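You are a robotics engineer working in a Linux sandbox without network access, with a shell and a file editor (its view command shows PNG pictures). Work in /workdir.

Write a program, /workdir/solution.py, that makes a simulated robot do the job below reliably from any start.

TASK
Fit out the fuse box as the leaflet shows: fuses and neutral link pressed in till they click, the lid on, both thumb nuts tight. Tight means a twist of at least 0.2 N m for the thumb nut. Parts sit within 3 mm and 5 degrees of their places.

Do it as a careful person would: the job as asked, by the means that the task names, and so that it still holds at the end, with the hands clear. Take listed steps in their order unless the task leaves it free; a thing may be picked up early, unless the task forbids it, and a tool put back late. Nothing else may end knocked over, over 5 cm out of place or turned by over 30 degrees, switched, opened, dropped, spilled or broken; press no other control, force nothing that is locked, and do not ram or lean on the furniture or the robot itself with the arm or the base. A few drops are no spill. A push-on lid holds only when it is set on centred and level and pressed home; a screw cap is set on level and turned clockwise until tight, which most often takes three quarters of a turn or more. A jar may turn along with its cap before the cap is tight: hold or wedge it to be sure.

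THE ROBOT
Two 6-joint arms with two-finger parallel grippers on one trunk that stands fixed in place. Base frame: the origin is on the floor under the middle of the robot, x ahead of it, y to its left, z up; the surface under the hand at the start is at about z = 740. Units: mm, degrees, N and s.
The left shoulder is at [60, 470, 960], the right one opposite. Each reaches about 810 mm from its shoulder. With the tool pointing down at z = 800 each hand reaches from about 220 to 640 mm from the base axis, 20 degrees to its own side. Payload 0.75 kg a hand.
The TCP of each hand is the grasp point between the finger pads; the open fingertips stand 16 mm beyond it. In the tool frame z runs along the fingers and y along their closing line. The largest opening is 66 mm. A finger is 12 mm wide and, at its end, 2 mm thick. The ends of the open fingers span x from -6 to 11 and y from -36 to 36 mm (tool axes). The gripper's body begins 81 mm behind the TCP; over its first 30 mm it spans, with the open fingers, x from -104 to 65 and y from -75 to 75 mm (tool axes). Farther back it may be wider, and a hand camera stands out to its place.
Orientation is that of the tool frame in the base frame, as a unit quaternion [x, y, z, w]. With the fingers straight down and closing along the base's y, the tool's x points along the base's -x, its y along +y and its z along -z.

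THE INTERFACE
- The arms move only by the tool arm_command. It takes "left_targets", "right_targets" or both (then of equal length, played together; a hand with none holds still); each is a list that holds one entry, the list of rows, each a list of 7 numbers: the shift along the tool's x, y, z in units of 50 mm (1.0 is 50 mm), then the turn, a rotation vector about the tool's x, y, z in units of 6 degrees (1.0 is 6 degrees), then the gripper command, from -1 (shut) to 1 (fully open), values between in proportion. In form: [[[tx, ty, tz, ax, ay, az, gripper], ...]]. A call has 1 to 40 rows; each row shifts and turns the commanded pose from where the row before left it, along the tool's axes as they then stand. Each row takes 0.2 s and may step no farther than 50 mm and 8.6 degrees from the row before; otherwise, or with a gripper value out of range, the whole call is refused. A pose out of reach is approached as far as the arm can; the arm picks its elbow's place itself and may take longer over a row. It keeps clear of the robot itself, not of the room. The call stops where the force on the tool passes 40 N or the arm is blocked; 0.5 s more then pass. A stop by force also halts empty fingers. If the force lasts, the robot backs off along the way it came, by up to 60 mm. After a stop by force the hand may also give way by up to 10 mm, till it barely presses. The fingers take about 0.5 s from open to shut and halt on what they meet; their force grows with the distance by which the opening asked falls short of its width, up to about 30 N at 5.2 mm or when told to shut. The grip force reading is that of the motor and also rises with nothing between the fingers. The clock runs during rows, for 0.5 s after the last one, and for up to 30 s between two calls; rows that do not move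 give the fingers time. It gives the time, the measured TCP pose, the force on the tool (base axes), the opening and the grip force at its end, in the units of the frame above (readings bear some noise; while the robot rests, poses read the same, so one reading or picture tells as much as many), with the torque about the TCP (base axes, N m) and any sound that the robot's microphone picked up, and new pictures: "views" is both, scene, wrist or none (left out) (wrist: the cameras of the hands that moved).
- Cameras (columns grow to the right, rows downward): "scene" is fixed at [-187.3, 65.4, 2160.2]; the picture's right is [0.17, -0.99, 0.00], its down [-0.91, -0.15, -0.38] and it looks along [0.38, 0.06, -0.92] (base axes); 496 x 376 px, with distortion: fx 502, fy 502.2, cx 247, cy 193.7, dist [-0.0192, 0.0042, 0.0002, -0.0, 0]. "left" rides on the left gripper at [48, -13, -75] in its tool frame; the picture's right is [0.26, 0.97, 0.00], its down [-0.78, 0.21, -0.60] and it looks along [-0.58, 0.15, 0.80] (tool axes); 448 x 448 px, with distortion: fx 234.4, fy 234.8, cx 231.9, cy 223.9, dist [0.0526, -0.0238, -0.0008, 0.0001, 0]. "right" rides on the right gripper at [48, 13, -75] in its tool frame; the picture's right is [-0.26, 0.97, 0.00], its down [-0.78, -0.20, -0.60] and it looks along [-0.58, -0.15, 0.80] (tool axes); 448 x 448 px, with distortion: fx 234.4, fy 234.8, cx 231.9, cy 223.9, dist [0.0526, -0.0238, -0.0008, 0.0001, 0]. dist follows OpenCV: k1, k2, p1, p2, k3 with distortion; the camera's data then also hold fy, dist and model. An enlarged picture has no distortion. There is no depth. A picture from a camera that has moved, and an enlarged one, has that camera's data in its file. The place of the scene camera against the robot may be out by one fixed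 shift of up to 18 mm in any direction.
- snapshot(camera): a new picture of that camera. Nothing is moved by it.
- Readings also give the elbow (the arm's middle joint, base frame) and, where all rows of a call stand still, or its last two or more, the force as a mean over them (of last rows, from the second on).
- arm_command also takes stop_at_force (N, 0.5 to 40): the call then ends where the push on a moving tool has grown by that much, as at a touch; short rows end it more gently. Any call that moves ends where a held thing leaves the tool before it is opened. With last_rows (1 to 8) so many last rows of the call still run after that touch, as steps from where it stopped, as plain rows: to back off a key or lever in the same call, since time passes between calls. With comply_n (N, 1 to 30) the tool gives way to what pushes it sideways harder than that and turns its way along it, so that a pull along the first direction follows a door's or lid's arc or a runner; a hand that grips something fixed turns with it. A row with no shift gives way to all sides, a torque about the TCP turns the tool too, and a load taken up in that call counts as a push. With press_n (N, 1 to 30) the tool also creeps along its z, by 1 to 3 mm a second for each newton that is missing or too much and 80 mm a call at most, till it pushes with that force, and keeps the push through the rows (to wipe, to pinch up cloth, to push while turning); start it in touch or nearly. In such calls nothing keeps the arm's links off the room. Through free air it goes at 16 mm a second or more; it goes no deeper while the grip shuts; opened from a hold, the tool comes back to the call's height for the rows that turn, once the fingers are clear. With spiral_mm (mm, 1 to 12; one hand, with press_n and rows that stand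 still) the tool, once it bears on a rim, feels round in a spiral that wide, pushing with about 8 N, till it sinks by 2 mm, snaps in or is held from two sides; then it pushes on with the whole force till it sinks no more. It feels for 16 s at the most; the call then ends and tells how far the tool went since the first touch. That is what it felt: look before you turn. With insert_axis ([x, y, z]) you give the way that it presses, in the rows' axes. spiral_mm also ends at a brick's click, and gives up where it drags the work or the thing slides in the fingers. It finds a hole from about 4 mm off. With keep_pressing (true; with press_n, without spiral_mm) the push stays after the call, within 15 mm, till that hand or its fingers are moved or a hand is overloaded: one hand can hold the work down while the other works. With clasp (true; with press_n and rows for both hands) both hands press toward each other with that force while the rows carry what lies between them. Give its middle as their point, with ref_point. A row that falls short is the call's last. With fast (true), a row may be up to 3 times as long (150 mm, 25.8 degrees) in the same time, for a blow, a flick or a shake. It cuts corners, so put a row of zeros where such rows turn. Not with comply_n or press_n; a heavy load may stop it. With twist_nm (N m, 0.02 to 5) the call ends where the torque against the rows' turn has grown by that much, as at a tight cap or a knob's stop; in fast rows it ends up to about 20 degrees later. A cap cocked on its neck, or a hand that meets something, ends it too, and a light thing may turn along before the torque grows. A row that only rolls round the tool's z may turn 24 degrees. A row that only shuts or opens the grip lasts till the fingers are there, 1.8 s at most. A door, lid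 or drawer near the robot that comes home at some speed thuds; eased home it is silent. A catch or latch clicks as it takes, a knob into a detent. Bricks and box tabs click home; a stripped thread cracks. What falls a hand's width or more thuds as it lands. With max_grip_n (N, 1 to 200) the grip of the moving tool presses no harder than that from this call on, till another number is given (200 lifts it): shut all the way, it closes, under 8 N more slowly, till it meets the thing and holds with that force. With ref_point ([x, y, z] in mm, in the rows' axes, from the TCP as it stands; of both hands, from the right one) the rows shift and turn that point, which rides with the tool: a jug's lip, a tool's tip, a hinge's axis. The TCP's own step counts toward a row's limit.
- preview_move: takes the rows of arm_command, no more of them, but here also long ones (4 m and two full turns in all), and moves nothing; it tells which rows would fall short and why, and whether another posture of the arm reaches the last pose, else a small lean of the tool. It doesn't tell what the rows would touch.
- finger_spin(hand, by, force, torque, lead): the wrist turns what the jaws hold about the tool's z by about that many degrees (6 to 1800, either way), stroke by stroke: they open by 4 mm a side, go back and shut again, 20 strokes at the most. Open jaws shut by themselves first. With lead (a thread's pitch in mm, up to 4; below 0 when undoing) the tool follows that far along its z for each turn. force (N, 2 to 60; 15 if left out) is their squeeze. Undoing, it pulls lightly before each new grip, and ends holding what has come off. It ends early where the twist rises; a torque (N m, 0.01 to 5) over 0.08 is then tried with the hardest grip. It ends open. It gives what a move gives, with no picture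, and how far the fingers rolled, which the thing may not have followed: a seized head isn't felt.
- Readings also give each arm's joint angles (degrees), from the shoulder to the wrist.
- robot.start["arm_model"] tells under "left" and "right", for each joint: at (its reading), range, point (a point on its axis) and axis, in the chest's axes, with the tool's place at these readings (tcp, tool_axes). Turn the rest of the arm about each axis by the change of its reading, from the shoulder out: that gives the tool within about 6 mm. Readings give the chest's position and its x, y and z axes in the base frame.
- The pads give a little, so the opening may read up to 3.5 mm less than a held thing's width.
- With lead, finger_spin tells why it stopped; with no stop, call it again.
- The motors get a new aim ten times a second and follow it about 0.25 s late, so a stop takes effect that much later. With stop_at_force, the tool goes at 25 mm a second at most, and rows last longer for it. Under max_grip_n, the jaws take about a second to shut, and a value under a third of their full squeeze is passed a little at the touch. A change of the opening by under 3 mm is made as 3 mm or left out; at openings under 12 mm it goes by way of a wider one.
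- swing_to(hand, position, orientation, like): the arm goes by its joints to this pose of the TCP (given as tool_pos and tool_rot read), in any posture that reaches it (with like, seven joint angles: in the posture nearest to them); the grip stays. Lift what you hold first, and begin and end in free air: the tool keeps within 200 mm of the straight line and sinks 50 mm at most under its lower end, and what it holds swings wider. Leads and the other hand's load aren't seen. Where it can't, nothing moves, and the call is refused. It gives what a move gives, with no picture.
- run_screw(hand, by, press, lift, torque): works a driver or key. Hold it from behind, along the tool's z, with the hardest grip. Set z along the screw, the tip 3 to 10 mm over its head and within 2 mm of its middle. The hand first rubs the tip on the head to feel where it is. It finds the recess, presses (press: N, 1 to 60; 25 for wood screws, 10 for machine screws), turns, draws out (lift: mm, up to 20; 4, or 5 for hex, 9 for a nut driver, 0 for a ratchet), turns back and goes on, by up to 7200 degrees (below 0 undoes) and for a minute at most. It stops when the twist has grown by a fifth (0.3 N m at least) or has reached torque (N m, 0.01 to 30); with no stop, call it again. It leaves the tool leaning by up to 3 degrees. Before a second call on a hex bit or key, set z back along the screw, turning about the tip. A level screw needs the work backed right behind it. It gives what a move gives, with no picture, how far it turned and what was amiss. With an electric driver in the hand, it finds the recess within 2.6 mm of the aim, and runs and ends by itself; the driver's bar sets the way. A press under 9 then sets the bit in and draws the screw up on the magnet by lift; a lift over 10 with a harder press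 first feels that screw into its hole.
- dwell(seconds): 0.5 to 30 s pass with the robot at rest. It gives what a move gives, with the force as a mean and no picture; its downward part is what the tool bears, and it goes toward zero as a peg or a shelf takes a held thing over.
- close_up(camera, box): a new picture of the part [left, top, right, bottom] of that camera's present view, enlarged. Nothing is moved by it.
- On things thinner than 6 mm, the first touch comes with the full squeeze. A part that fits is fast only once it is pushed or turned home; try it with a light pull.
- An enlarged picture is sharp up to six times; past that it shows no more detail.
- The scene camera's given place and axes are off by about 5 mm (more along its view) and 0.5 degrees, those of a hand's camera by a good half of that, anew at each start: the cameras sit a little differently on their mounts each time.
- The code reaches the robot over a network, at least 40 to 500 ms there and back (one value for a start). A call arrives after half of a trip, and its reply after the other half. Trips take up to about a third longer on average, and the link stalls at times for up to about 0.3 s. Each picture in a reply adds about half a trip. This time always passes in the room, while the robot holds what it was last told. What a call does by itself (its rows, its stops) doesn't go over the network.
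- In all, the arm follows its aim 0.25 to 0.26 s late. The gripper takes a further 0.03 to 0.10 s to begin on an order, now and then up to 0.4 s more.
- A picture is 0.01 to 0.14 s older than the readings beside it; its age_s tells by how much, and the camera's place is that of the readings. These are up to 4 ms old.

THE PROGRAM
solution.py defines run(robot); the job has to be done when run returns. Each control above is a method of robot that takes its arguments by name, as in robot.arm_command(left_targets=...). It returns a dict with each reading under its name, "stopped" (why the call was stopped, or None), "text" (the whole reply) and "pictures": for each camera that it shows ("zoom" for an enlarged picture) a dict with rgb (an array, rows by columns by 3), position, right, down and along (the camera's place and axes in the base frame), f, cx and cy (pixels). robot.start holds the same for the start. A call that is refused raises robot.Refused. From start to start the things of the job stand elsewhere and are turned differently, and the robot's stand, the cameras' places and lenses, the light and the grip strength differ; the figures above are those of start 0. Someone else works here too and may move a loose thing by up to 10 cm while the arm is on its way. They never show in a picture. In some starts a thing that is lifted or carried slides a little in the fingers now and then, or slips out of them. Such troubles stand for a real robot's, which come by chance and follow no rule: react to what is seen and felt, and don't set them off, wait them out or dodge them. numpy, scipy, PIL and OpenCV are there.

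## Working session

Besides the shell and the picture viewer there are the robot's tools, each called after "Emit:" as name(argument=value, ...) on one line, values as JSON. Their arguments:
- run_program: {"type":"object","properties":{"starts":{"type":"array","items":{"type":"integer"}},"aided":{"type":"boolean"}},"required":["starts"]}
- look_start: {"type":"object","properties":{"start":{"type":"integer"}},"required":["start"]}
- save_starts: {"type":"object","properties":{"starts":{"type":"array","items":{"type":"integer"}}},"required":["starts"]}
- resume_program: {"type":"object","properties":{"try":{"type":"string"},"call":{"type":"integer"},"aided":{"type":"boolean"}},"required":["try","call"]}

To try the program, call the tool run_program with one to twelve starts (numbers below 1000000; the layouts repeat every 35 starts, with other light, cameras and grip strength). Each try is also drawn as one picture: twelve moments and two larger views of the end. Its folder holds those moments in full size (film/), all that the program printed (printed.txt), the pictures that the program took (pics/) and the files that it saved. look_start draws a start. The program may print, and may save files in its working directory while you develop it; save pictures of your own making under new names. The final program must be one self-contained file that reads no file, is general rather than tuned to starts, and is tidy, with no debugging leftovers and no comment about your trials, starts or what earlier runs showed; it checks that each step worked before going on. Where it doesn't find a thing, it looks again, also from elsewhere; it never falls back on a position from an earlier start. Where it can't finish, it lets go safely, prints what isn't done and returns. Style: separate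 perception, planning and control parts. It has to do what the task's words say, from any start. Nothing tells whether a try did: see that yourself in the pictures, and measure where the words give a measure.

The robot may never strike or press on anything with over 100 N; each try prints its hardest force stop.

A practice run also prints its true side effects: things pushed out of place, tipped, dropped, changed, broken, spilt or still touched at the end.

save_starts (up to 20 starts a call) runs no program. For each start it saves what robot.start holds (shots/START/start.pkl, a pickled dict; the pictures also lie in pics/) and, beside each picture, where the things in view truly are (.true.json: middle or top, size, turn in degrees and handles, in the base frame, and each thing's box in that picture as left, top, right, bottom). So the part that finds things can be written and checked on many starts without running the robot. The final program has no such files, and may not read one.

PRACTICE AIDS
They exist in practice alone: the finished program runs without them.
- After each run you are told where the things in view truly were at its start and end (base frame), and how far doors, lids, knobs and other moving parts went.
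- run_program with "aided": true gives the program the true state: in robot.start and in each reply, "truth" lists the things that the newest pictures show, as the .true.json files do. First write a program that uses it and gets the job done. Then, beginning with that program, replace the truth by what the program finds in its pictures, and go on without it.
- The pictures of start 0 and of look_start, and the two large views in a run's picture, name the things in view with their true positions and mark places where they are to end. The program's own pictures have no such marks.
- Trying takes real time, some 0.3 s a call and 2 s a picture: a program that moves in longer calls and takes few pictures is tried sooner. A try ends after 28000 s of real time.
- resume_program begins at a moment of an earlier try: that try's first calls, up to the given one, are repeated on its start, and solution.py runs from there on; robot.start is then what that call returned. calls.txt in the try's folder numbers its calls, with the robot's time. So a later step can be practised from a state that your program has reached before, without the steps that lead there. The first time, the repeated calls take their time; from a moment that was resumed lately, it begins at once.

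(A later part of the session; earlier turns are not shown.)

```bash
cd /workdir; cat src/10_geometry.py src/20_shapes.py
```

```text
import itertools

import cv2
import numpy as np
from scipy.spatial import ConvexHull
from scipy.spatial.transform import Rotation


# =====================================================================================
# Geometry. Lengths in mm, angles in degrees; a pose is a 4 x 4 matrix.
# =====================================================================================

RAD = np.pi / 180
EX, EY, EZ = np.eye(3)
TABLE_Z = 740.0


def unit(v):
    v = np.asarray(v, float)
    return v / np.maximum(np.linalg.norm(v, axis=-1, keepdims=True), 1e-12)


def rot(vector):
    """Rotation matrix of a rotation vector."""
    return cv2.Rodrigues(np.asarray(vector, float) * RAD)[0]


def rotvec(matrix):
    return Rotation.from_matrix(matrix).as_rotvec(degrees=True)


def pose(place=(0, 0, 0), axes=None):
    T = np.eye(4)
    T[:3, 3] = place
    if axes is not None:
        T[:3, :3] = axes
    return T


def turn(x=0.0, y=0.0, z=0.0):
    return pose(axes=rot((x, y, z)))


def shift(x=0.0, y=0.0, z=0.0):
    return pose((x, y, z))


def inv(T):
    return pose(-T[:3, :3].T @ T[:3, 3], T[:3, :3].T)


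def apply(T, points):
    return np.asarray(points, float) @ T[:3, :3].T + T[:3, 3]


def nudge(T, d):
    """T shifted by d[:3] and turned by d[3:] about its own origin, both in the outer axes."""
    return pose(T[:3, 3] + d[:3], rot(d[3:]) @ T[:3, :3])


def between(A, B):
    """The nudge that takes pose A to pose B."""
    return np.r_[B[:3, 3] - A[:3, 3], rotvec(B[:3, :3] @ A[:3, :3].T)]


def skew(v):
    return np.array([[0, -v[2], v[1]], [v[2], 0, -v[0]], [-v[1], v[0], 0]])


def reframe(R):
    """Maps a nudge into other axes."""
    return np.kron(np.eye(2), R)


def lever(arm):
    """Maps a nudge of a body to the nudge of a point that rides on it at the end of arm."""
    M = np.eye(6)
    M[:3, 3:] = -skew(arm) * RAD
    return M


def spread(*sigmas):
    """Covariance of a nudge from six standard deviations, or from one for shifts and one for turns."""
    return np.diag(np.square(np.repeat(sigmas, 6 // len(sigmas))).astype(float))


def angle(u, v):
    return np.degrees(np.arccos(np.clip(unit(u) @ unit(v), -1, 1)))


def heading(T):
    return np.degrees(np.arctan2(T[1, 0], T[0, 0]))


class Solid:
    """A convex body of one colour. Its edges are rows of (start, end, normal, other normal)."""

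    def __init__(self, points, colour, weight=1.0):
        points = np.asarray(points, float)
        hull = ConvexHull(points)
        self.colour, self.weight = np.array(colour, float), weight
        self.points = points[hull.vertices]
        planes = hull.equations
        same = np.abs(planes[:, None] - planes[None]).max(axis=2) < 1e-4
        self.planes = planes[np.unique(same.argmax(axis=1))]
        self.edges = np.array([
            [*points[np.intersect1d(hull.simplices[a], hull.simplices[b])], planes[a, :3], planes[b, :3]]
            for a, near in enumerate(hull.neighbors) for b in near if a < b and not same[a, b]])


def block(x, y, z, colour, weight=1.0):
    """A cuboid; each extent is a pair of bounds or a half width."""
    bounds = [(-v, v) if np.isscalar(v) else v for v in (x, y, z)]
    return Solid(list(itertools.product(*bounds)), colour, weight)


def prism(outline, z, colour, weight=1.0):
    return Solid([(x, y, h) for x, y in outline for h in z], colour, weight)


def ring(x, y, radius, sides=20, phase=0.0):
    a = np.arange(sides) * 2 * np.pi / sides + phase * RAD
    return np.c_[x + radius * np.cos(a), y + radius * np.sin(a)]


def lathe(x, y, profile, colour, weight=1.0, sides=20):
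    """An upright round body from (height, radius) pairs."""
    return Solid([(*p, z) for z, radius in profile for p in ring(x, y, radius, sides)], colour, weight)


class Shape:
    """A rigid set of solids, with points sampled along their edges."""

    def __init__(self, solids, pitch=2.0):
        self.solids = solids
        self.points = np.vstack([s.points for s in solids])
        self.low, self.high = self.points.min(axis=0), self.points.max(axis=0)
        self.centre = (self.low + self.high) / 2
        self.radius = np.linalg.norm(self.high - self.low) / 2
        rows = []
        for solid in solids:
            for start, end, first, second in solid.edges if solid.weight else ():
                count = max(1, int(np.linalg.norm(end - start) / pitch))
                rows += [np.r_[start + (end - start) * (k + 0.5) / count, unit(end - start), first, second,
                               solid.weight] for k in range(count)]
        rows = np.reshape(rows, (-1, 13))
        self.sample, self.tangent, self.first, self.second = np.split(rows[:, :12], 4, axis=1)
        self.weight = rows[:, 12]


# =====================================================================================
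# What the things look like. In the box's frame x points to the wall with the two narrow
# notches, y toward L1 and z up from the table. A part's origin is under its middle.
# =====================================================================================

GREY, FLOOR, CERAMIC = (140, 141, 136), (125, 122, 114), (200, 197, 186)
BRASS, COPPER, STEEL = (215, 185, 80), (185, 110, 55), (190, 190, 190)
WHITE, METAL, BLUE, BLACK = (205, 203, 195), (155, 155, 155), (40, 85, 175), (38, 38, 40)
RED, YELLOW, GREEN, ORANGE = (165, 30, 32), (195, 175, 35), (45, 150, 60), (190, 105, 20)
WOOD, SMOKE, FINGER = (110, 75, 35), (150, 162, 168), (45, 45, 47)

SIGNS = (-1, 1)
WAYS = (72.0, 24.0, -24.0, -72.0)
GUIDES = (48.0, 0.0, -48.0)
POSTS = ((80.0, 90.0), (-80.0, -90.0))
WALL_TOP, LID_HEIGHT, STUD_TOP = 35.5, 52.5, 97.3
RACK_SLOTS = (45.0, 0.0, -45.0)


def span(sign, low, high):
    return sorted((sign * low, sign * high))


def bar(x, section, colour, weight=1.0):
    """A body along x from its cross-section, given as (y, z) pairs."""
    return Solid([(end, y, z) for end in x for y, z in section], colour, weight)


def box_shape():
    solids = [block(91.1, 102.1, (0, 6), FLOOR, 0)]
    for s in SIGNS:
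        solids += [block(95, span(s, 102.1, 106), (0, WALL_TOP), GREY),
                   block(span(s, 91.1, 95), 102.1, (0, 10), GREY),
                   block((-95, -91.1), span(s, 22.6, 102.1), (10, WALL_TOP), GREY)]
        solids += [block((x - 10.7, x + 10.7), span(s, 106, 123.3), (0, 4.5), GREY, 0.4) for x in (-60, 60)]
    solids += [block((91.1, 95), y, (10, WALL_TOP), GREY) for y in ((-102.1, -48.7), (-19.3, 15.3), (44.7, 102.1))]
    for y in WAYS:
        solids.append(block(41.8, (y - 14.8, y + 14.8), (6, 15.2), CERAMIC))
        for s in SIGNS:
            solids += [block(span(s, 49.2, 66.8), (y - 7.8, y + 7.8), (6, 29.7), BRASS),
                       prism(ring(s * 58, y, 4.3, 6, 30), (29.7, 29.9), (115, 100, 85)),
                       block(span(s, 38.9, 49.2), (y - 5.8, y + 5.8), (15.2, 18.5), COPPER)]
            jaw = ((3.4, 15.2), (6.4, 15.2), (6.4, 42.6), (5.5, 42.6), (3.4, 38.9))
            solids += [bar(span(s, 29.65, 38.9), [(y + t * a, z) for a, z in jaw], COPPER) for t in SIGNS]
    for y, s in itertools.product(GUIDES, SIGNS):
        cheek = ((1.9, 6), (4.95, 6), (4.95, 27.9), (1.9, 24.2))
        solids += [bar(span(s, 35.1, 44.55), [(y + t * a, z) for a, z in cheek], GREY, 0.5) for t in SIGNS]
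        solids.append(block(span(s, 44.55, 46.8), (y - 4.95, y + 4.95), (6, 27.9), GREY, 0.5))
        if y:
            solids += [lathe(s * 58, y, ((6, 5.5), (29.9, 5.5)), (150, 151, 147), 0.4),
                       lathe(s * 58, y, ((29.9, 3.05), (40.9, 3.05), (43.1, 1.75)), (165, 166, 162), 0.4, 14)]
    for x, y in POSTS:
        solids += [lathe(x, y, ((6, 6.6), (84.7, 6.6)), (150, 151, 147)),
                   lathe(x, y, ((84.7, 2.7), (94.5, 2.7), (STUD_TOP, 2.0)), STEEL, 0.6, 14)]
    return Shape(solids, 2.5)


def blades(start):
    section = [(t * y, z) for t in SIGNS for y, z in ((3, 23.9), (3, 11), (2, 8.9))]
    return [bar(span(s, start, 39), section, WHITE) for s in SIGNS]


def fuse_shape():
    solids = [block(23.4, 14.1, (0.2, 39.8), WHITE), *blades(27.9)]
    for s in SIGNS:
        solids += [block(span(s, 23.4, 27.9), 14.5, (0, 39.8), METAL),
                   block(span(s, 24.7, 26.5), 7, (39.8, 47.8), METAL, 0.6)]
    return Shape(solids, 1.2)


def link_shape():
    return Shape([block(27.2, 10.8, (0.3, 25.7), BLUE), block(21.8, 6.8, (25.7, 47.7), BLUE), *blades(27.2)], 1.2)


def grommet_shape(half):
    flange = ((8.95, 0), (8.95, 25.5), (3.55, 25.5), (2.6, 23), (2.6, 2.5), (3.55, 0))
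    solids = [bar((-half, half), [(s * y, z) for y, z in flange], BLACK) for s in SIGNS]
    return Shape([*solids, block(half - 5, 2.55, (0, 25.5), BLACK)], 1.0)


def cover_shape(colour):
    holes = [lathe(x, 0, ((7, 3.5), (7.1, 3.5)), (50, 50, 35), 1.0, 14) for x in (-48, 48)]
    return Shape([block(82, 10, (0, 7), colour), block(21.7, 5.7, (7, 23.8), colour, 0.6), *holes], 1.2)


def nut_shape():
    return Shape([lathe(0, 0, ((7.7, 13.5), (20, 13.5)), RED, 1.0, 28), lathe(0, 0, ((0, 7), (7.7, 7)), RED, 0.3),
                  lathe(0, 0, ((20, 3.1), (20.1, 3.1)), (45, 15, 15), 1.0, 14)], 1.2)


def lid_shape():
    top = LID_HEIGHT
    solids = [block(94.6, 105.6, (0, top), SMOKE, 0.5), block(6.8, 34.2, (top, 75.6), WHITE)]
    for radius, lift, colour in ((24.1, 0.1, (65, 65, 60)), (18.8, 0.2, (215, 195, 45))):
        corners = [(radius, 0), (-radius / 2, 0.81 * radius), (-radius / 2, -0.81 * radius)]
        solids.append(prism(np.array(corners) - (50.9, 0), (top, top + lift), colour, 2.0))
    for x, y in POSTS:
        solids += [lathe(x, y, ((top, 7.5), (top + 0.1, 7.5)), (200, 202, 200), 1.5),
                   lathe(x, y, ((top, 4.5), (top + 0.2, 4.5)), (120, 130, 140), 2.0, 16)]
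    return Shape(solids, 1.6)


def rack_shape():
    rails = [block(33.7, span(s, 2, 8.9) + np.array(y), (6, 21.8), (100, 65, 28)) for y in RACK_SLOTS for s in SIGNS]
    return Shape([block(33.7, 61.8, (0, 6), WOOD), *rails], 2.0)


def finger_shape(gap):
    """Both fingers in the tool's frame. Only their fronts are true enough to be fitted."""
    sections = ((16, -0.45, 9.5, -0.4, 0.5), (-25, -14.8, 17.7, 3.4, 18.5), (-38, -20, 21, 4.5, 24),
                (-52, -25, 30, 6, 26), (-66, -25, 28, 7, 25))
    solids = [Solid([(x, s * (gap / 2 + y), z) for z, x0, x1, y0, y1 in part for x in (x0, x1) for y in (y0, y1)],
                    FINGER, weight)
              for s in SIGNS for part, weight in ((sections[:2], 1), (sections[1:3], 0), (sections[2:], 0))]
    shape = Shape(solids, 1.0)
    shape.weight = np.where(shape.sample[:, 2] > -23, shape.weight, 1e-6)
    return shape


BOX, RACK = box_shape(), rack_shape()
```

```bash
cd /workdir; cat src/30_vision.py src/40_kinematics.py; cat dev/core.py dev/rec.py dev/logs.py dev/base0.py
```

```text
# =====================================================================================
# Perception, first layer: fitting the edges of a known shape to a picture.
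# Poses in this layer are given in the camera's frame (x right, y down, z along).
# =====================================================================================

TABLE_COLOUR = np.array([100.0, 122.0, 148.0])
DARK_FLOOR = 14.0


class View:
    """A picture without distortion, with the pose that its camera was reported to have."""

    def __init__(self, picture):
        rgb = np.ascontiguousarray(picture["rgb"])
        self.f = float(picture["f"])
        self.middle = np.array([picture["cx"], picture["cy"]]) - 0.5
        if picture.get("dist") is not None:
            lens = np.array([[self.f, 0, self.middle[0]], [0, picture["fy"], self.middle[1]], [0, 0, 1]])
            ideal = lens.copy()
            ideal[1, 1] = self.f
            maps = cv2.initUndistortRectifyMap(lens, np.array(picture["dist"], float), None, ideal,
                                               rgb.shape[1::-1], cv2.CV_32FC1)
            rgb = cv2.remap(rgb, *maps, cv2.INTER_CUBIC, borderMode=cv2.BORDER_REPLICATE)
        self.rgb = rgb
        self.size = np.array(rgb.shape[1::-1])
        axes = np.c_[picture["right"], picture["down"], picture["along"]]
        self.pose = pose(picture["position"], Rotation.from_matrix(axes).as_matrix())
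        self._blurred = {}

    def project(self, points):
        return points[..., :2] / np.maximum(points[..., 2:], 1.0) * self.f + self.middle

    def rays(self, pixels):
        pixels = np.asarray(pixels, float)
        return np.concatenate([(pixels - self.middle) / self.f, np.ones(pixels.shape[:-1] + (1,))], axis=-1)

    def shows(self, pixels, margin=3):
        return np.all((pixels >= margin) & (pixels < self.size - margin), axis=-1)

    def blurred(self, sigma):
        if sigma not in self._blurred:
            self._blurred[sigma] = cv2.GaussianBlur(self.rgb.astype(np.float32), (0, 0), sigma)
        return self._blurred[sigma]

    def colours(self, pixels, sigma=0.7):
        """Colours at a two-dimensional array of pixels."""
        return cv2.remap(self.blurred(sigma), pixels.astype(np.float32), None, cv2.INTER_LINEAR,
                         borderMode=cv2.BORDER_REPLICATE)


def cast(view, bodies, pixels):
    """What the rays through pixels meet first among (shape, pose) pairs: depth, normal, colour, body."""
    rays = view.rays(pixels)
    depth = np.full(len(rays), np.inf)
    normal = np.zeros((len(rays), 3))
    colour = np.tile(TABLE_COLOUR, (len(rays), 1))
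    owner = np.full(len(rays), -1)
    for index, (shape, T) in enumerate(bodies):
        origin, local = inv(T)[:3, 3], rays @ T[:3, :3]
        aim = shape.centre - origin
        near = np.flatnonzero(np.linalg.norm(np.cross(unit(local), aim), axis=1) < shape.radius)
        for solid in shape.solids if len(near) else ():
            corners = apply(T, solid.points)
            if corners[:, 2].max() < 1:
                continue
            chosen = near
            if corners[:, 2].min() > 1:
                outline = view.project(corners)
                chosen = near[np.all((pixels[near] >= outline.min(axis=0))
                                     & (pixels[near] <= outline.max(axis=0)), axis=1)]
                if not len(chosen):
                    continue
            slope = local[chosen] @ solid.planes[:, :3].T
            slope[np.abs(slope) < 1e-12] = 1e-12
            reach = -(solid.planes[:, :3] @ origin + solid.planes[:, 3]) / slope
            entries = np.where(slope < 0, reach, -np.inf)
            enter, leave = entries.max(axis=1), np.where(slope > 0, reach, np.inf).min(axis=1)
            hit = (enter < leave) & (enter > 0) & (enter < depth[chosen])
            rows = chosen[hit]
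            depth[rows], colour[rows], owner[rows] = enter[hit], solid.colour, index
            normal[rows] = solid.planes[entries[hit].argmax(axis=1), :3] @ T[:3, :3].T
    return depth, normal, colour, owner


class Outline:
    """The edge points of a shape that a camera should see, with the contrast expected across each."""

    def __init__(self, view, shape, T, others=(), limit=900, known_ground=True):
        points = apply(T, shape.sample)
        first = np.sum(shape.first @ T[:3, :3].T * points, axis=1) < 0
        second = np.sum(shape.second @ T[:3, :3].T * points, axis=1) < 0
        sharp = np.sum(shape.first * shape.second, axis=1) < 0.85
        keep = ((first != second) | (first & sharp)) & (points[:, 2] > 15) & view.shows(view.project(points))
        index = np.flatnonzero(keep)
        if len(index) > 2 * limit:
            index = index[np.linspace(0, len(index) - 1, 2 * limit).astype(int)]
        self.view, self.point, self.tangent = view, shape.sample[index], shape.tangent[index]
        points, pixels, across = self.place(T)
        depth, normal, colour, owner = (
            a.reshape(3, len(index), *a.shape[1:]) for a in
            cast(view, [(shape, T), *others], np.vstack([pixels, pixels - 1.2 * across, pixels + 1.2 * across])))
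        self.contrast = np.log(colour[2] + DARK_FLOOR) - np.log(colour[1] + DARK_FLOOR)
        crease = np.linalg.norm(normal[2] - normal[1], axis=1) > 0.5
        change = np.abs(self.contrast).max(axis=1) > 0.02
        in_front = (owner[1:] > 0) & (depth[1:] < points[:, 2] - 0.5)
        seen = (depth[0] > points[:, 2] - 0.4) & (crease | change) & ~in_front.any(axis=0)
        open_ground = (owner[1:] < 0).any(axis=0)
        if not known_ground:
            self.contrast[open_ground] = 0
        self.weight = shape.weight[index] * np.where(change | open_ground, 1.0, 0.35)
        chosen = np.flatnonzero(seen)
        if len(chosen) > limit:
            chosen = chosen[np.linspace(0, len(chosen) - 1, limit).astype(int)]
        self.index = index[chosen]
        self.point, self.tangent = self.point[chosen], self.tangent[chosen]
        self.contrast, self.weight = self.contrast[chosen], self.weight[chosen]

    def __len__(self):
        return len(self.point)

    def place(self, T):
        """The points in the camera's frame, their pixels and the picture's direction across the edge."""
        points = apply(T, self.point)
        pixels = self.view.project(points)
        along = unit(self.view.project(points + 0.1 * self.tangent @ T[:3, :3].T) - pixels)
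        return points, pixels, along[:, ::-1] * (1, -1)

    def jacobian(self, T):
        """How far each point moves across its edge, in pixels, for a nudge of the shape."""
        points, _, across = self.place(T)
        slope = np.c_[across, -np.sum(across * points[:, :2], axis=1) / points[:, 2]] * self.view.f / points[:, 2:]
        return np.c_[slope, np.cross(points - T[:3, 3], slope) * RAD]

    def likeness(self, steps):
        """From 0 to 1: how well colour steps (points by candidates by 3) agree with the expected ones."""
        def split(v):
            grey = v.mean(axis=-1, keepdims=True)
            return np.concatenate([grey, 1.3 * (v - grey)], axis=-1)

        steps, wanted = split(steps), split(self.contrast)[:, None]
        size, wanted_size = np.linalg.norm(steps, axis=-1), np.linalg.norm(wanted, axis=-1)
        agreement = np.sum(steps * wanted, axis=-1) / np.maximum(size * wanted_size, 1e-6)
        trust = np.clip((wanted_size - 0.25) / 0.45, 0, 1)
        needed = 0.1 + 0.15 * wanted_size
        return size ** 2 / (size ** 2 + needed ** 2) * (1 - trust + trust * np.clip(agreement + 0.15, 0, 1))

    def measure(self, T, reach):
        """For each point the offset to the best edge within reach pixels, and that edge's quality."""
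        _, pixels, across = self.place(T)
        span = int(np.ceil(reach)) + 3
        offsets = np.arange(-span, span + 1)
        line = pixels[:, None] + offsets[None, :, None] * across[:, None]
        along = (across[:, ::-1] * (1, -1))[:, None]
        profile = sum(self.view.colours(line + k * along) for k in (-2, -1, 0, 1, 2)) / 5
        logs = np.log(profile + DARK_FLOOR)
        likeness = self.likeness(logs[:, 4:] - logs[:, :-4])
        slope = np.linalg.norm(profile[:, 2:] - profile[:, :-2], axis=2)
        before, here, after = slope[:, :-2], slope[:, 1:-1], slope[:, 2:]
        peak = (here >= before) & (here > after)
        where = offsets[2:-2] + 0.5 * (before - after) / np.minimum(before - 2 * here + after, -1e-6)
        where = np.where(peak, where, offsets[2:-2])
        quality = likeness * peak * self.view.shows(line[:, 2:-2], 1)
        best = np.argmax(quality * np.exp(-0.5 * (where / (0.7 * reach)) ** 2), axis=1)
        rows = np.arange(len(best))
        return where[rows, best], quality[rows, best]

    def support(self, T, tolerance=1.5):
        """The share of the outline that the picture confirms."""
        if len(self) < 8:
            return 0.0
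        offset, quality = self.measure(T, 2 * tolerance)
        return float(np.average(quality * np.exp(-0.5 * (offset / tolerance) ** 2), weights=self.weight))

    def vote(self, T, moves, sigma):
        """Coarse support for each of many sets of pixel moves (sets by points by 2)."""
        _, pixels, across = self.place(T)
        pixels = (pixels + moves).transpose(1, 0, 2)
        step = (1.3 * sigma * across)[:, None]
        steps = (np.log(self.view.colours(pixels + step, sigma) + DARK_FLOOR)
                 - np.log(self.view.colours(pixels - step, sigma) + DARK_FLOOR))
        return self.weight @ (self.likeness(steps) * self.view.shows(pixels, 0)) / self.weight.sum()


class Fit:
    """A fitted pose, the information that the picture holds about it, and the share of edges confirmed."""

    def __init__(self, T, information, support, count):
        self.pose, self.information, self.support, self.count = T, information, support, count


def refine(view, shape, T, guess, covariance, others=(), reaches=(7, 5, 4, 3, 2.5, 2), known_ground=True):
    """Pulls the shape's edges onto the picture's, from pose T, held to a guess of the given covariance."""
    prior = np.linalg.inv(covariance)
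    information = np.zeros((6, 6))
    for count, reach in enumerate(reaches):
        if count % 2 == 0:
            outline = Outline(view, shape, T, others, known_ground=known_ground)
            if len(outline) < 8:
                return Fit(T, information, 0.0, len(outline))
        offset, quality = outline.measure(T, reach)
        J, strayed = outline.jacobian(T), between(guess, T)
        base = quality * outline.weight * min(1.0, 150 / outline.weight.sum())
        step = np.zeros(6)
        for scale in (reach, 0.5 * reach, 0.3 * reach, 0.3 * reach):
            weight = base / (1 + ((offset - J @ step) / scale) ** 2) ** 2 / max(1.0, 0.4 * reach) ** 2
            information = J.T * weight @ J
            step = np.linalg.solve(information + prior, J.T @ (weight * offset) - prior @ strayed)
        T = nudge(T, step)
    return Fit(T, information, outline.support(T), len(outline))


def search(view, shape, guess, covariance, others=(), known_ground=True, keep=3):
    """Finds a shape near a guess: tries many poses that the covariance allows, then refines the best few."""
    rng = np.random.default_rng(0)
    outline = Outline(view, shape, guess, others, 160, known_ground)
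    if len(outline) < 8:
        return Fit(guess, np.zeros((6, 6)), 0.0, len(outline))
    root = np.linalg.cholesky(covariance)
    pixels = outline.place(guess)[1]

    def score(draws, sigma):
        nudges = draws @ root.T
        turns = Rotation.from_rotvec(nudges[:, 3:], degrees=True).as_matrix()
        points = (outline.point @ guess[:3, :3].T) @ turns.transpose(0, 2, 1) + (guess[:3, 3] + nudges[:, :3])[:, None]
        return outline.vote(guess, view.project(points) - pixels, sigma) - 0.002 * np.sum(draws ** 2, axis=1)

    moves = outline.jacobian(guess) @ root
    gains, modes = np.linalg.eigh(moves.T @ moves / len(moves))
    gains = np.sqrt(np.maximum(gains, 1e-9))
    starts = [guess]
    if gains.max() > 1.5:
        sigma = float(np.clip(np.round(gains.max() / 5), 2, 5))
        draws = np.vstack([np.zeros(6), rng.normal(size=(2500, 6)) * np.where(gains > sigma, 1.3, 0.3) @ modes.T])
        for grain in (sigma, max(2.0, sigma - 2)):
            leaders = draws[np.argsort(-score(draws, grain))[:40]]
            jitter = rng.normal(size=(40, 25, 6)) * np.minimum(0.6, 0.8 * grain / gains) @ modes.T
            draws = np.vstack([leaders, (leaders[:, None] + jitter).reshape(-1, 6)])
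        draws, starts = draws[np.argsort(-score(draws, 2.0))], []
        while len(draws) and len(starts) < keep:
            starts.append(nudge(guess, root @ draws[0]))
            draws = draws[np.linalg.norm((draws - draws[0]) @ modes * gains, axis=1) > 4]
    fits = [refine(view, shape, T, guess, covariance, others, known_ground=known_ground) for T in starts]
    return max(fits, key=lambda fit: fit.support * min(1.0, fit.count / max(f.count for f in fits) + 0.2 if fit.count else 0))


# =====================================================================================
# Kinematics of one arm, as its motors read it. All functions take stacks of postures.
# =====================================================================================

REAL_JOINTS = [0, 1, 3, 4, 5, 6]


def about(axis, degrees):
    """Stack of rotations about the y (1) or z (2) axis."""
    c, s = np.cos(degrees * RAD), np.sin(degrees * RAD)
    R = np.zeros(np.shape(degrees) + (3, 3))
    i, j = (axis + 1) % 3, (axis + 2) % 3
    R[..., axis, axis], R[..., i, i], R[..., j, j], R[..., j, i], R[..., i, j] = 1, c, c, s, -s
    return R


class Kinematics:
    def __init__(self, start, side):
        model = start["arm_model"][side]
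        points = np.array(model["point"])
        self.range = np.array(model["range"])[REAL_JOINTS]
        self.sense = np.sign(model["axis"][0][2])
        self.shoulder = points[1] + start["chest position"]
        upper = points[3] - points[1]
        self.upper = np.linalg.norm(upper)
        self.crank = np.degrees(np.arctan2(60, 300))
        self.fore = np.linalg.norm(points[5] - points[3])
        self.hand = np.linalg.norm(np.array(model["tcp"]) - points[5])

    def chain(self, q):
        """The elbow, the wrist, the tool's pose and the six joint axes."""
        q = np.asarray(q, float)
        base = about(2, self.sense * q[..., 0])
        fore = base @ about(1, q[..., 1] + q[..., 2])
        rolled = fore @ about(2, self.sense * q[..., 3])
        R = rolled @ about(1, q[..., 4]) @ about(2, self.sense * q[..., 5])
        elbow = self.shoulder + self.upper * (base @ about(1, q[..., 1] + self.crank))[..., 2]
        wrist = elbow + self.fore * fore[..., 2]
        T = np.zeros(q.shape[:-1] + (4, 4))
        T[..., :3, :3], T[..., :3, 3], T[..., 3, 3] = R, wrist + self.hand * R[..., 2], 1
        axes = np.stack([self.sense * base[..., 2], base[..., 1], base[..., 1],
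                         self.sense * fore[..., 2], rolled[..., 1], self.sense * R[..., 2]], axis=-2)
        return elbow, wrist, T, axes

    def forward(self, q):
        return self.chain(q)[2]

    def jacobian(self, q):
        """The tool's nudge for a degree of each joint."""
        elbow, wrist, T, axes = self.chain(q)
        points = np.array([self.shoulder, self.shoulder, elbow, wrist, wrist, wrist])
        return np.vstack([np.cross(axes, T[:3, 3] - points).T * RAD, axes.T])

    def inverse(self, T):
        """Joint angles with the elbow up and the wrist bent down; NaN where the pose is out of reach."""
        R = T[..., :3, :3]
        x, y, z = np.moveaxis(T[..., :3, 3] - self.hand * R[..., 2] - self.shoulder, -1, 0)
        distance = np.sqrt(x * x + y * y + z * z)
        with np.errstate(invalid="ignore"):
            bend = np.arccos((distance ** 2 - self.upper ** 2 - self.fore ** 2) / (2 * self.upper * self.fore))
        lean = (np.arctan2(np.hypot(x, y), z)
                - np.arctan2(self.fore * np.sin(bend), self.upper + self.fore * np.cos(bend))) / RAD
        swing, slope = np.arctan2(y, x) / RAD, lean + bend / RAD
        W = np.swapaxes(about(2, swing) @ about(1, slope), -1, -2) @ R
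        return np.stack([self.sense * swing, lean - self.crank, bend / RAD + self.crank,
                         self.sense * np.arctan2(W[..., 1, 2], W[..., 0, 2]) / RAD,
                         np.arccos(np.clip(W[..., 2, 2], -1, 1)) / RAD,
                         self.sense * np.arctan2(W[..., 2, 1], -W[..., 2, 0]) / RAD], axis=-1)
import glob, sys, os
sys.path.insert(0,'/workdir/dev')
for _f in sorted(glob.glob('/workdir/src/*.py')):
    exec(compile(open(_f).read(), _f, 'exec'))
from logs import load, pic
import json, pickle
from PIL import Image
np.set_printoptions(precision=2, suppress=True, linewidth=170)
def ldpic(f):
    f=f[:-4] if f.endswith('.png') else f
    if not f.startswith('/'): 
        r,n=f.split('/'); f=sorted(glob.glob(f'/workdir/runs/{r}*/pics/{n}*.png'))[0][:-4]
    z=json.load(open(f+'.json')); z['rgb']=np.array(Image.open(f+'.png').convert('RGB')); return z
def overlay(view, items, scale=1.5, gain=1.0, text=None, others=None):
    im=cv2.resize(np.clip(view.rgb*float(gain),0,255).astype(np.uint8),None,fx=scale,fy=scale,interpolation=cv2.INTER_CUBIC)
    for k,(shape,T) in enumerate(items):
        o=Outline(view,shape,T,items[:k]+items[k+1:]+list(others or []),3000)
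        if not len(o): continue
        _,px,ac=o.place(T); off,q=o.measure(T,3)
        for p,a,e,qq in zip(px,ac,off,q):
            p=(p+0.5)*scale-0.5
            cv2.circle(im,(int(p[0]*16),int(p[1]*16)),12,(0,255,0) if abs(e)<1.5 and qq>0.3 else (255,0,255),-1,cv2.LINE_AA,4)
    if text: cv2.putText(im,text,(4,16),0,0.5,(255,255,0),1,cv2.LINE_AA)
    return im
def grid(ims,cols,out='/workdir/tmp/a.png'):
    w=max(i.shape[1] for i in ims); h=max(i.shape[0] for i in ims); rows=(len(ims)+cols-1)//cols
    S=np.zeros((h*rows,w*cols,3),np.uint8)
    for k,i in enumerate(ims): S[k//cols*h:k//cols*h+i.shape[0],k%cols*w:k%cols*w+i.shape[1]]=i
    Image.fromarray(S).save(out)
def bundle(make, p, free, obs, poses, priors=None, reaches=(6,4,3,2,2), psig=3.0, known_ground=True, verbose=True):
    """obs: list of dict(view, g=pose index, arg=make argument, others, pre=fixed transform before pose, post=after). priors: {g:(T,cov)}"""
    from scipy.spatial import cKDTree
    p=dict(p); poses=list(poses); n=len(free); p0=dict(p); priors=priors or {}
    for reach in reaches:
        cache={}
        blocks=[]
        for ob in obs:
            arg=ob.get('arg'); mk=(lambda q:make(q)) if arg is None else (lambda q:make(q,arg))
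            if arg not in cache:
                sh=mk(p); Ds=[]
                for k in free:
                    a=mk({**p,k:p[k]+0.02})
                    d,ix=cKDTree(np.c_[a.sample,a.first+a.second]).query(np.c_[sh.sample,sh.first+sh.second])
                    D=a.sample[ix]-sh.sample; D-=np.sum(D*sh.tangent,1)[:,None]*sh.tangent; D[np.linalg.norm(D,axis=1)>0.3]=0; Ds.append(D)
                cache[arg]=sh,Ds
            sh,Ds=cache[arg]; v=ob['view']; pre=ob.get('pre',np.eye(4)); T=pre@poses[ob['g']]
            o=Outline(v,sh,T,ob.get('others',()),4000,known_ground)
            if len(o)<8: continue
            off,q=o.measure(T,reach*ob.get('rs',1)); J=o.jacobian(T)@reframe(pre[:3,:3]); _,px,ac=o.place(T)
            Jp=np.array([np.sum((v.project(apply(T,o.point+D[o.index]))-px)*ac,1)/0.02 for D in Ds]).reshape(n,len(o)).T
            blocks.append((ob['g'],off,q*o.weight*ob.get('w',1),J,Jp,ob.get('rs',1)))
        m=n+6*len(poses); x=np.zeros(m)
        for sc in (reach,0.5*reach,0.35*reach,0.35*reach):
            H=np.diag(np.r_[np.full(n,1/psig**2),np.tile(np.repeat(1/np.square([30,10.]),3),len(poses))]); g=np.zeros(m)
            g[:n]=np.array([p0[k]-p[k] for k in free])/psig**2
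            for i,(T0,cov) in priors.items():
                ix=n+6*i+np.arange(6); I=np.linalg.inv(cov); H[np.ix_(ix,ix)]+=I; g[ix]-=I@between(T0,poses[i])
            for i,off,w,J,Jp,rs in blocks:
                ix=np.r_[np.arange(n),n+6*i+np.arange(6)]; A=np.c_[Jp,J]
                w=w/(1+((off-A@x[ix])/sc/rs)**2)**2
                H[np.ix_(ix,ix)]+=A.T*w@A; g[ix]+=A.T@(w*off)
            x=np.linalg.solve(H,g)
        for j,k in enumerate(free): p[k]+=x[j]
        poses=[nudge(T,x[n+6*i:n+6*i+6]) for i,T in enumerate(poses)]
    sd=np.sqrt(np.diag(np.linalg.inv(H)))[:n]
    if verbose: print(', '.join(f'{k}={p[k]:.2f}'+(f'(±{s:.1f})' if s>0.15 else '') for k,s in zip(free,sd)))
    return p,poses
def tool(r,side): return pose(r[side+'_tool_pos'],Rotation.from_quat(r[side+'_tool_rot']).as_matrix())

# ---------------------------------------------------------------- development recorder
import pickle as _pickle
class _Rec:
    def __init__(self, robot):
        self._r = robot
        self.start = robot.start
        self.Refused = robot.Refused
        self._f = open('log.pkl', 'wb')
        self.n = 0
        self._dump('start', {}, robot.start)
    def _dump(self, name, kw, rep):
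        out = dict(rep)
        if rep.get('pictures'):
            import cv2
            out['pictures'] = {k: {a: (cv2.imencode('.jpg', b[..., ::-1], [1, 97, cv2.IMWRITE_JPEG_SAMPLING_FACTOR, cv2.IMWRITE_JPEG_SAMPLING_FACTOR_444])[1] if a == 'rgb' else b) for a, b in v.items()} for k, v in rep['pictures'].items()}
        _pickle.dump((self.n, name, kw, out), self._f); self._f.flush()
    def note(self, tag, **kw):
        _pickle.dump((self.n, 'note:' + tag, kw, {}), self._f); self._f.flush()
    def __getattr__(self, name):
        fn = getattr(self._r, name)
        def call(**kw):
            self.n += 1
            rep = fn(**kw)
            self._dump(name, kw, rep)
            return rep
        return call
import pickle, cv2, glob, numpy as np
def load(run):
    if not run.startswith('/'):
        run = sorted(glob.glob(f'/workdir/runs/{run}*'))[-1]
    out=[]
    with open(run+'/log.pkl','rb') as f:
        while True:
            try: out.append(pickle.load(f))
            except EOFError: break
    return out
def pic(p):
    p=dict(p)
    if p['rgb'].ndim<3: p['rgb']=cv2.imdecode(p['rgb'],1)[...,::-1].copy()
    return p
import numpy as np
from scipy.spatial.transform import Rotation as Rot
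np.set_printoptions(precision=2, suppress=True, linewidth=160)
def pose(p, R):
    T=np.eye(4); T[:3,:3]=R; T[:3,3]=p; return T
def rv(v): return Rot.from_rotvec(np.radians(v)).as_matrix()
DOWN=np.diag([-1.,1,-1])
class Arm:
    def __init__(s, robot, side):
        s.r=robot; s.side=side; s.g=1.0; s.upd(robot.start)
    def upd(s, rep):
        s.T=pose(rep[s.side+'_tool_pos'], Rot.from_quat(rep[s.side+'_tool_rot']).as_matrix()); s.rep=rep
        return rep
    def rows(s, rows, **kw):
        return s.upd(s.r.arm_command(**{s.side+'_targets':[[list(map(float,r)) for r in rows]]}, **kw))
    def go(s, T, step=30, turn=7, hold=1, **kw):
        d=T[:3,3]-s.T[:3,3]; w=Rot.from_matrix(s.T[:3,:3].T@T[:3,:3]).as_rotvec(degrees=True)
        n=int(max(1,np.ceil(np.linalg.norm(d)/step),np.ceil(np.linalg.norm(w)/turn)))
        R=s.T[:3,:3]; rows=[]
        for i in range(n):
            rows.append([*(R.T@d/n/50),*(w/n/6),s.g]); R=R@rv(w/n)
        return s.rows(rows+[[0]*6+[s.g]]*hold, **kw)
    def swing(s,T):
        return s.upd(s.r.swing_to(hand=s.side,position=list(map(float,T[:3,3])),orientation=list(map(float,Rot.from_matrix(T[:3,:3]).as_quat()))))
    def err(s,T):
        return np.r_[s.T[:3,3]-T[:3,3], Rot.from_matrix(s.T[:3,:3]@T[:3,:3].T).as_rotvec(degrees=True)]
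```

```bash
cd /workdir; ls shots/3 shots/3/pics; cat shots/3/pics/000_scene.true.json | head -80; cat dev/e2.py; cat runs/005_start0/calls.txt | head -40
```

```text
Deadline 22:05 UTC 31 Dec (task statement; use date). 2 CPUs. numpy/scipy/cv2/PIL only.
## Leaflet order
shots/3:
pics
start.pkl

shots/3/pics:
000_left.json
000_left.png
000_left.true.json
000_right.json
000_right.png
000_right.true.json
000_scene.json
000_scene.png
000_scene.true.json
{"time_s": 0.0, "things": [{"name": "wide grommet", "centre": [558.0, 153.0, 753.0], "size": [54.0, 18.0, 26.0], "yaw": 112.0, "tilt": 0, "foot_top_z": [740.0, 765.0], "box": [276, 156, 295, 167]}, {"name": "narrow grommet", "centre": [429.0, 426.0, 753.0], "size": [38.0, 18.0, 26.0], "yaw": -120.0, "tilt": 0, "foot_top_z": [740.0, 765.0], "box": [182, 148, 193, 164]}, {"name": "narrow grommet", "centre": [268.0, 274.0, 753.0], "size": [38.0, 18.0, 26.0], "yaw": -110.0, "tilt": 0, "foot_top_z": [740.0, 765.0], "box": [196, 215, 209, 230]}, {"name": "partition", "centre": [513.0, 58.0, 779.0], "size": [3.0, 88.0, 66.0], "yaw": -90.0, "tilt": 3, "foot_top_z": [746.0, 812.0], "box": [298, 170, 316, 201]}, {"name": "partition", "centre": [513.0, 13.0, 779.0], "size": [3.0, 88.0, 66.0], "yaw": -90.0, "tilt": 3, "foot_top_z": [746.0, 812.0], "box": [312, 176, 330, 208]}, {"name": "partition", "centre": [513.0, -29.0, 779.0], "size": [3.0, 88.0, 66.0], "yaw": -90.0, "tilt": 3, "foot_top_z": [746.0, 812.0], "box": [326, 182, 342, 215]}, {"name": "terminal cover", "centre": [429.0, -40.0, 752.0], "size": [164.0, 20.0, 24.0], "yaw": -82.0, "tilt": 0, "foot_top_z": [740.0, 764.0], "box": [295, 215, 325, 230]}, {"name": "terminal cover", "centre": [321.0, 489.0, 752.0], "size": [164.0, 20.0, 24.0], "yaw": 85.0, "tilt": 0, "foot_top_z":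 [740.0, 764.0], "box": [128, 160, 175, 193]}, {"name": "box lid", "centre": [545.0, 621.0, 778.0], "size": [212.0, 190.0, 76.0], "yaw": 99.0, "tilt": 0, "foot_top_z": [740.0, 816.0], "box": [109, 60, 197, 134]}, {"name": "blade fuse", "centre": [315.0, 71.0, 754.0], "size": [29.0, 78.0, 48.0], "yaw": -86.0, "tilt": 90, "foot_top_z": [740.0, 769.0], "box": [260, 230, 283, 257]}, {"name": "blade fuse", "centre": [632.0, -60.0, 754.0], "size": [29.0, 78.0, 48.0], "yaw": -70.0, "tilt": 90, "foot_top_z": [740.0, 769.0], "box": [350, 162, 369, 187]}, {"name": "blade fuse", "centre": [325.0, -70.0, 754.0], "size": [29.0, 78.0, 48.0], "yaw": -109.0, "tilt": 90, "foot_top_z": [740.0, 769.0], "box": [304, 251, 330, 277]}, {"name": "neutral link", "centre": [524.0, -113.0, 751.0], "size": [22.0, 78.0, 48.0], "yaw": -139.0, "tilt": 90, "foot_top_z": [740.0, 762.0], "box": [358, 206, 373, 221]}, {"name": "thumb nut", "centre": [517.0, -202.0, 750.0], "size": [27.0, 27.0, 20.0], "yaw": -177.0, "tilt": 0, "foot_top_z": [740.0, 760.0], "box": [381, 223, 392, 233]}, {"name": "thumb nut", "centre": [461.0, -218.0, 750.0], "size": [27.0, 27.0, 20.0], "yaw": -139.0, "tilt": 0, "foot_top_z": [740.0, 760.0], "box": [379, 242, 388, 252]}, {"name": "leaflet", "centre": [702.0, 251.0, 873.0], "size": [420.0, 193.0, 265.0], "yaw": -89.0, "tilt": 0, "foot_top_z": [740.0, 1005.0], "box": [212, 21, 364, 166]}]}CAM={'left':(np.array([48,-13,-75.]),np.array([-0.58,0.15,0.80])),'right':(np.array([48,13,-75.]),np.array([-0.58,-0.15,0.80]))}
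def zoom_at(robot,cam,pic,P,half):
    d=np.array(P)-pic['position']; z=d@pic['along']; u=pic['cx']+pic['f']*(d@pic['right'])/z; v=pic['cy']+pic['f']*(d@pic['down'])/z
    h=pic['f']*half/np.linalg.norm(d); H,W=pic['rgb'].shape[:2]
    u=np.clip(u,h,W-h); v=np.clip(v,h,H-h)
    return robot.close_up(camera=cam,box=[int(u-h),int(v-h),int(u+h),int(v+h)])
def run(robot):
    import time; t0=time.time()
    robot=_Rec(robot)
    L=Arm(robot,'left'); R=Arm(robot,'right')
    sc=robot.start['pictures']['scene']
    L.swing(pose([300,600,1100],DOWN))
    # gripper seen by the scene camera: horizontal, three rolls
    a=np.array(sc['along']); z=np.cross([1,0,0],a); z/=np.linalg.norm(z); z*=np.sign(z[1])
    for roll in (0,90,-90,180):
        x=-a; Rm=np.c_[x,np.cross(z,x),z]@rv([0,0,roll])
        try:
            R.swing(pose([300,0,1200],Rm))
        except robot.Refused as e:
            print(e); continue
        for g in (1,-1):
            R.g=g; R.rows([[0]*6+[g]]*4)
            robot.note('grip',roll=roll,g=g)
            zoom_at(robot,'scene',sc,R.T[:3,3]-Rm[:,2]*35,70)
            if g==1: zoom_at(robot,'scene',sc,R.T[:3,3]-Rm[:,2]*100,150)
        R.g=1; R.rows([[0]*6+[1]]*4)
    R.swing(pose([330,-400,1050],DOWN))
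    for A in (R,):
        for g in (1,0.3,-0.3,-1,1):
            A.g=g; r=A.rows([[0]*6+[g]]*5,views='wrist'); print(g,r[A.side+'_finger_gap'],list(r['pictures']))
            robot.snapshot(camera=A.side)
    # parts
    for A,P,half,yaws in ((R,[315,-29,754],55,(0,60,120,180)),(R,[291,-120,751],55,(0,60,120,180,-100)),(R,[346,-277,752],95,(0,70,150)),(R,[504,-196,750],25,(0,)),(R,[513,0,779],90,(-20,30,70)),
                          (L,[249,221,753],40,(0,-60,-110,-170)),(L,[240,114,753],40,(0,-70)),(L,[548,611,778],150,(0,70,-70))):
        if A is L and P[1]==221: R.swing(pose([330,-500,1100],DOWN))
        for yaw in yaws:
            Rm=rv([0,0,yaw])@DOWN
            h=110 if half<90 else (150 if half<140 else 200)
            p=np.array(P)+[0,0,h]+Rm[:,0]*(h*0.25)
            if A is R and P[0]==513: p=np.array([420,-90,900])
            try: A.swing(pose(p,Rm))
            except robot.Refused as e:
                print(e); continue
            r=robot.snapshot(camera=A.side)
            robot.note('part',P=P)
            zoom_at(robot,A.side,r['pictures'][A.side],P,half*1.25)
    print(time.time()-t0)
1 2.6 s swing_to
2 6.0 s swing_to
3 7.7 s arm_command
4 8.1 s close_up
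5 8.8 s close_up
6 11.2 s arm_command
7 11.7 s close_up
8 14.4 s arm_command
9 16.7 s swing_to
10 18.5 s arm_command
11 19.0 s close_up
12 19.7 s close_up
13 22.3 s arm_command
14 22.8 s close_up
15 25.6 s arm_command
16 29.0 s swing_to
17 30.8 s arm_command
18 31.3 s close_up
19 32.0 s close_up
20 34.4 s arm_command
21 34.8 s close_up
22 37.2 s arm_command
23 39.6 s swing_to
24 41.3 s arm_command
25 41.9 s close_up
26 42.5 s close_up
27 44.9 s arm_command
28 45.3 s close_up
29 47.7 s arm_command
30 51.0 s swing_to
31 53.1 s arm_command
32 53.8 s snapshot
33 56.1 s arm_command
34 56.8 s snapshot
35 59.2 s arm_command
36 59.9 s snapshot
37 62.3 s arm_command
38 62.9 s snapshot
39 65.5 s arm_command
40 66.2 s snapshot
```

View /workdir/start0/pics/000_scene.png

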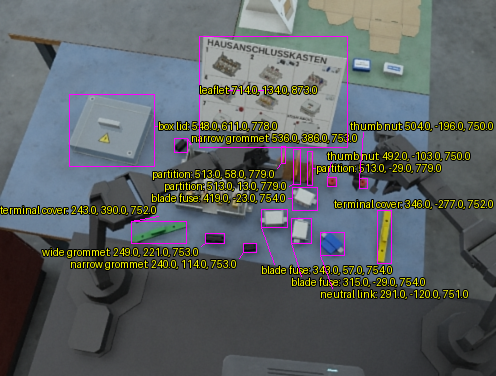

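```bash
cd /workdir; ls runs/004_start0/pics | grep png | tr '\n' ' '; echo; ls runs/005_start0/pics | grep png | tr '\n' ' '; echo; ls runs/003_start0/pics | grep png | tr '\n' ' '; cat dev/e1.py; cat tmp/sheet.py
```

```text
000_left.png 000_right.png 000_scene.png 114_left.png 116_zoom.png 117_zoom.png 118_zoom.png 121_left.png 123_zoom.png 124_zoom.png 125_zoom.png 129_left.png 130_zoom.png 131_zoom.png 132_zoom.png 136_left.png 137_zoom.png 138_zoom.png 139_zoom.png 
000_left.png 000_right.png 000_scene.png 005_zoom.png 006_zoom.png 009_zoom.png 014_zoom.png 015_zoom.png 018_zoom.png 023_zoom.png 024_zoom.png 027_zoom.png 032_zoom.png 033_zoom.png 036_zoom.png 040_right.png 041_right.png 042_right.png 044_right.png 045_right.png 046_right.png 047_right.png 049_right.png 050_right.png 051_right.png 054_right.png 055_zoom.png 057_right.png 058_zoom.png 061_right.png 062_zoom.png 064_right.png 065_zoom.png 068_right.png 069_zoom.png 071_right.png 072_zoom.png 075_right.png 076_zoom.png 078_right.png 079_zoom.png 082_right.png 083_zoom.png 085_right.png 086_zoom.png 089_right.png 090_zoom.png 092_right.png 093_zoom.png 096_right.png 097_zoom.png 099_right.png 100_zoom.png 102_right.png 104_zoom.png 106_right.png 107_zoom.png 111_left.png 112_zoom.png 114_left.png 115_zoom.png 117_left.png 119_zoom.png 121_left.png 122_zoom.png 125_left.png 126_zoom.png 128_left.png 129_zoom.png 131_left.png 133_zoom.png 135_left.png 136_zoom.png 138_left.png 139_zoom.png 
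000_left.png 000_right.png 000_scene.png 004_scene.png 005_zoom.png 006_zoom.png 007_zoom.png 008_zoom.png 009_zoom.png 010_zoom.png 011_zoom.png 012_zoom.png 014_zoom.png 015_zoom.png 016_zoom.png 017_zoom.png 018_zoom.png 019_zoom.png 020_zoom.png def run(robot):
    robot=_Rec(robot)
    L=Arm(robot,'left'); R=Arm(robot,'right')
    R.swing(pose([330,-600,1100],DOWN))
    T0=pose([410,220,900],DOWN)
    r=L.go(T0); print(r['text']); print(r.keys())
    print('arr',L.err(T0))
    for i in range(3):
        L.rows([[0]*6+[1]]); print('zero',L.err(T0))
    for i in range(3):
        L.go(T0); print('corr',L.err(T0), L.rep['left_force'])
    for ax in range(6):
        for sg in [1]*5+[-1]*8:
            row=[0]*6+[1]; row[ax]=sg*(2/50 if ax<3 else 1/6)
            L.rows([row]); print('step',ax,sg,L.err(T0),L.rep['left_force'],L.rep['left_joint angles'])
        L.go(T0); print('corr',L.err(T0))
    for yaw in (0,90,180,-90):
        T=pose([410,220,880],rv([0,0,yaw])@DOWN)
        L.swing(T); L.go(T); r=L.go(T,views='wrist'); print(yaw,L.err(T),L.rep['left_joint angles'])
        for box in ([60,0,260,200],[220,0,420,200],[130,130,330,330]):
            robot.close_up(camera='left',box=box)
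import sys, numpy as np
from PIL import Image, ImageDraw
def sheet(files, out, cols=3, scale=1.0, label=True):
    ims=[Image.open(f).convert('RGB') for f in files]
    ims=[i.resize((int(i.width*scale),int(i.height*scale)),Image.LANCZOS) if scale!=1 else i for i in ims]
    w=max(i.width for i in ims); h=max(i.height for i in ims)
    rows=(len(ims)+cols-1)//cols
    S=Image.new('RGB',(w*cols,h*rows))
    d=ImageDraw.Draw(S)
    for k,i in enumerate(ims):
        S.paste(i,((k%cols)*w,(k//cols)*h))
        if label: d.text(((k%cols)*w+3,(k//cols)*h+3),files[k].split('/')[-1],fill=(255,255,0))
    S.save(out)
if __name__=='__main__':
    sheet(sys.argv[4:],sys.argv[1],int(sys.argv[2]),float(sys.argv[3]))
```

```bash
cd /workdir; python3 tmp/sheet.py tmp/a.png 3 1.0 runs/004_start0/pics/{114_left,121_left,129_left,136_left}.png runs/005_start0/pics/{054_right,068_right,089_right,099_right,102_right}.png; python3 tmp/sheet.py tmp/b.png 4 0.8 runs/003_start0/pics/0{04_scene,05_zoom,06_zoom,07_zoom,08_zoom,09_zoom,10_zoom,11_zoom,12_zoom,14_zoom,15_zoom,16_zoom}.png; python3 -c "
from PIL import Image; print(Image.open('/workdir/tmp/b.png').size)"
```

```text
(1584, 900)
```

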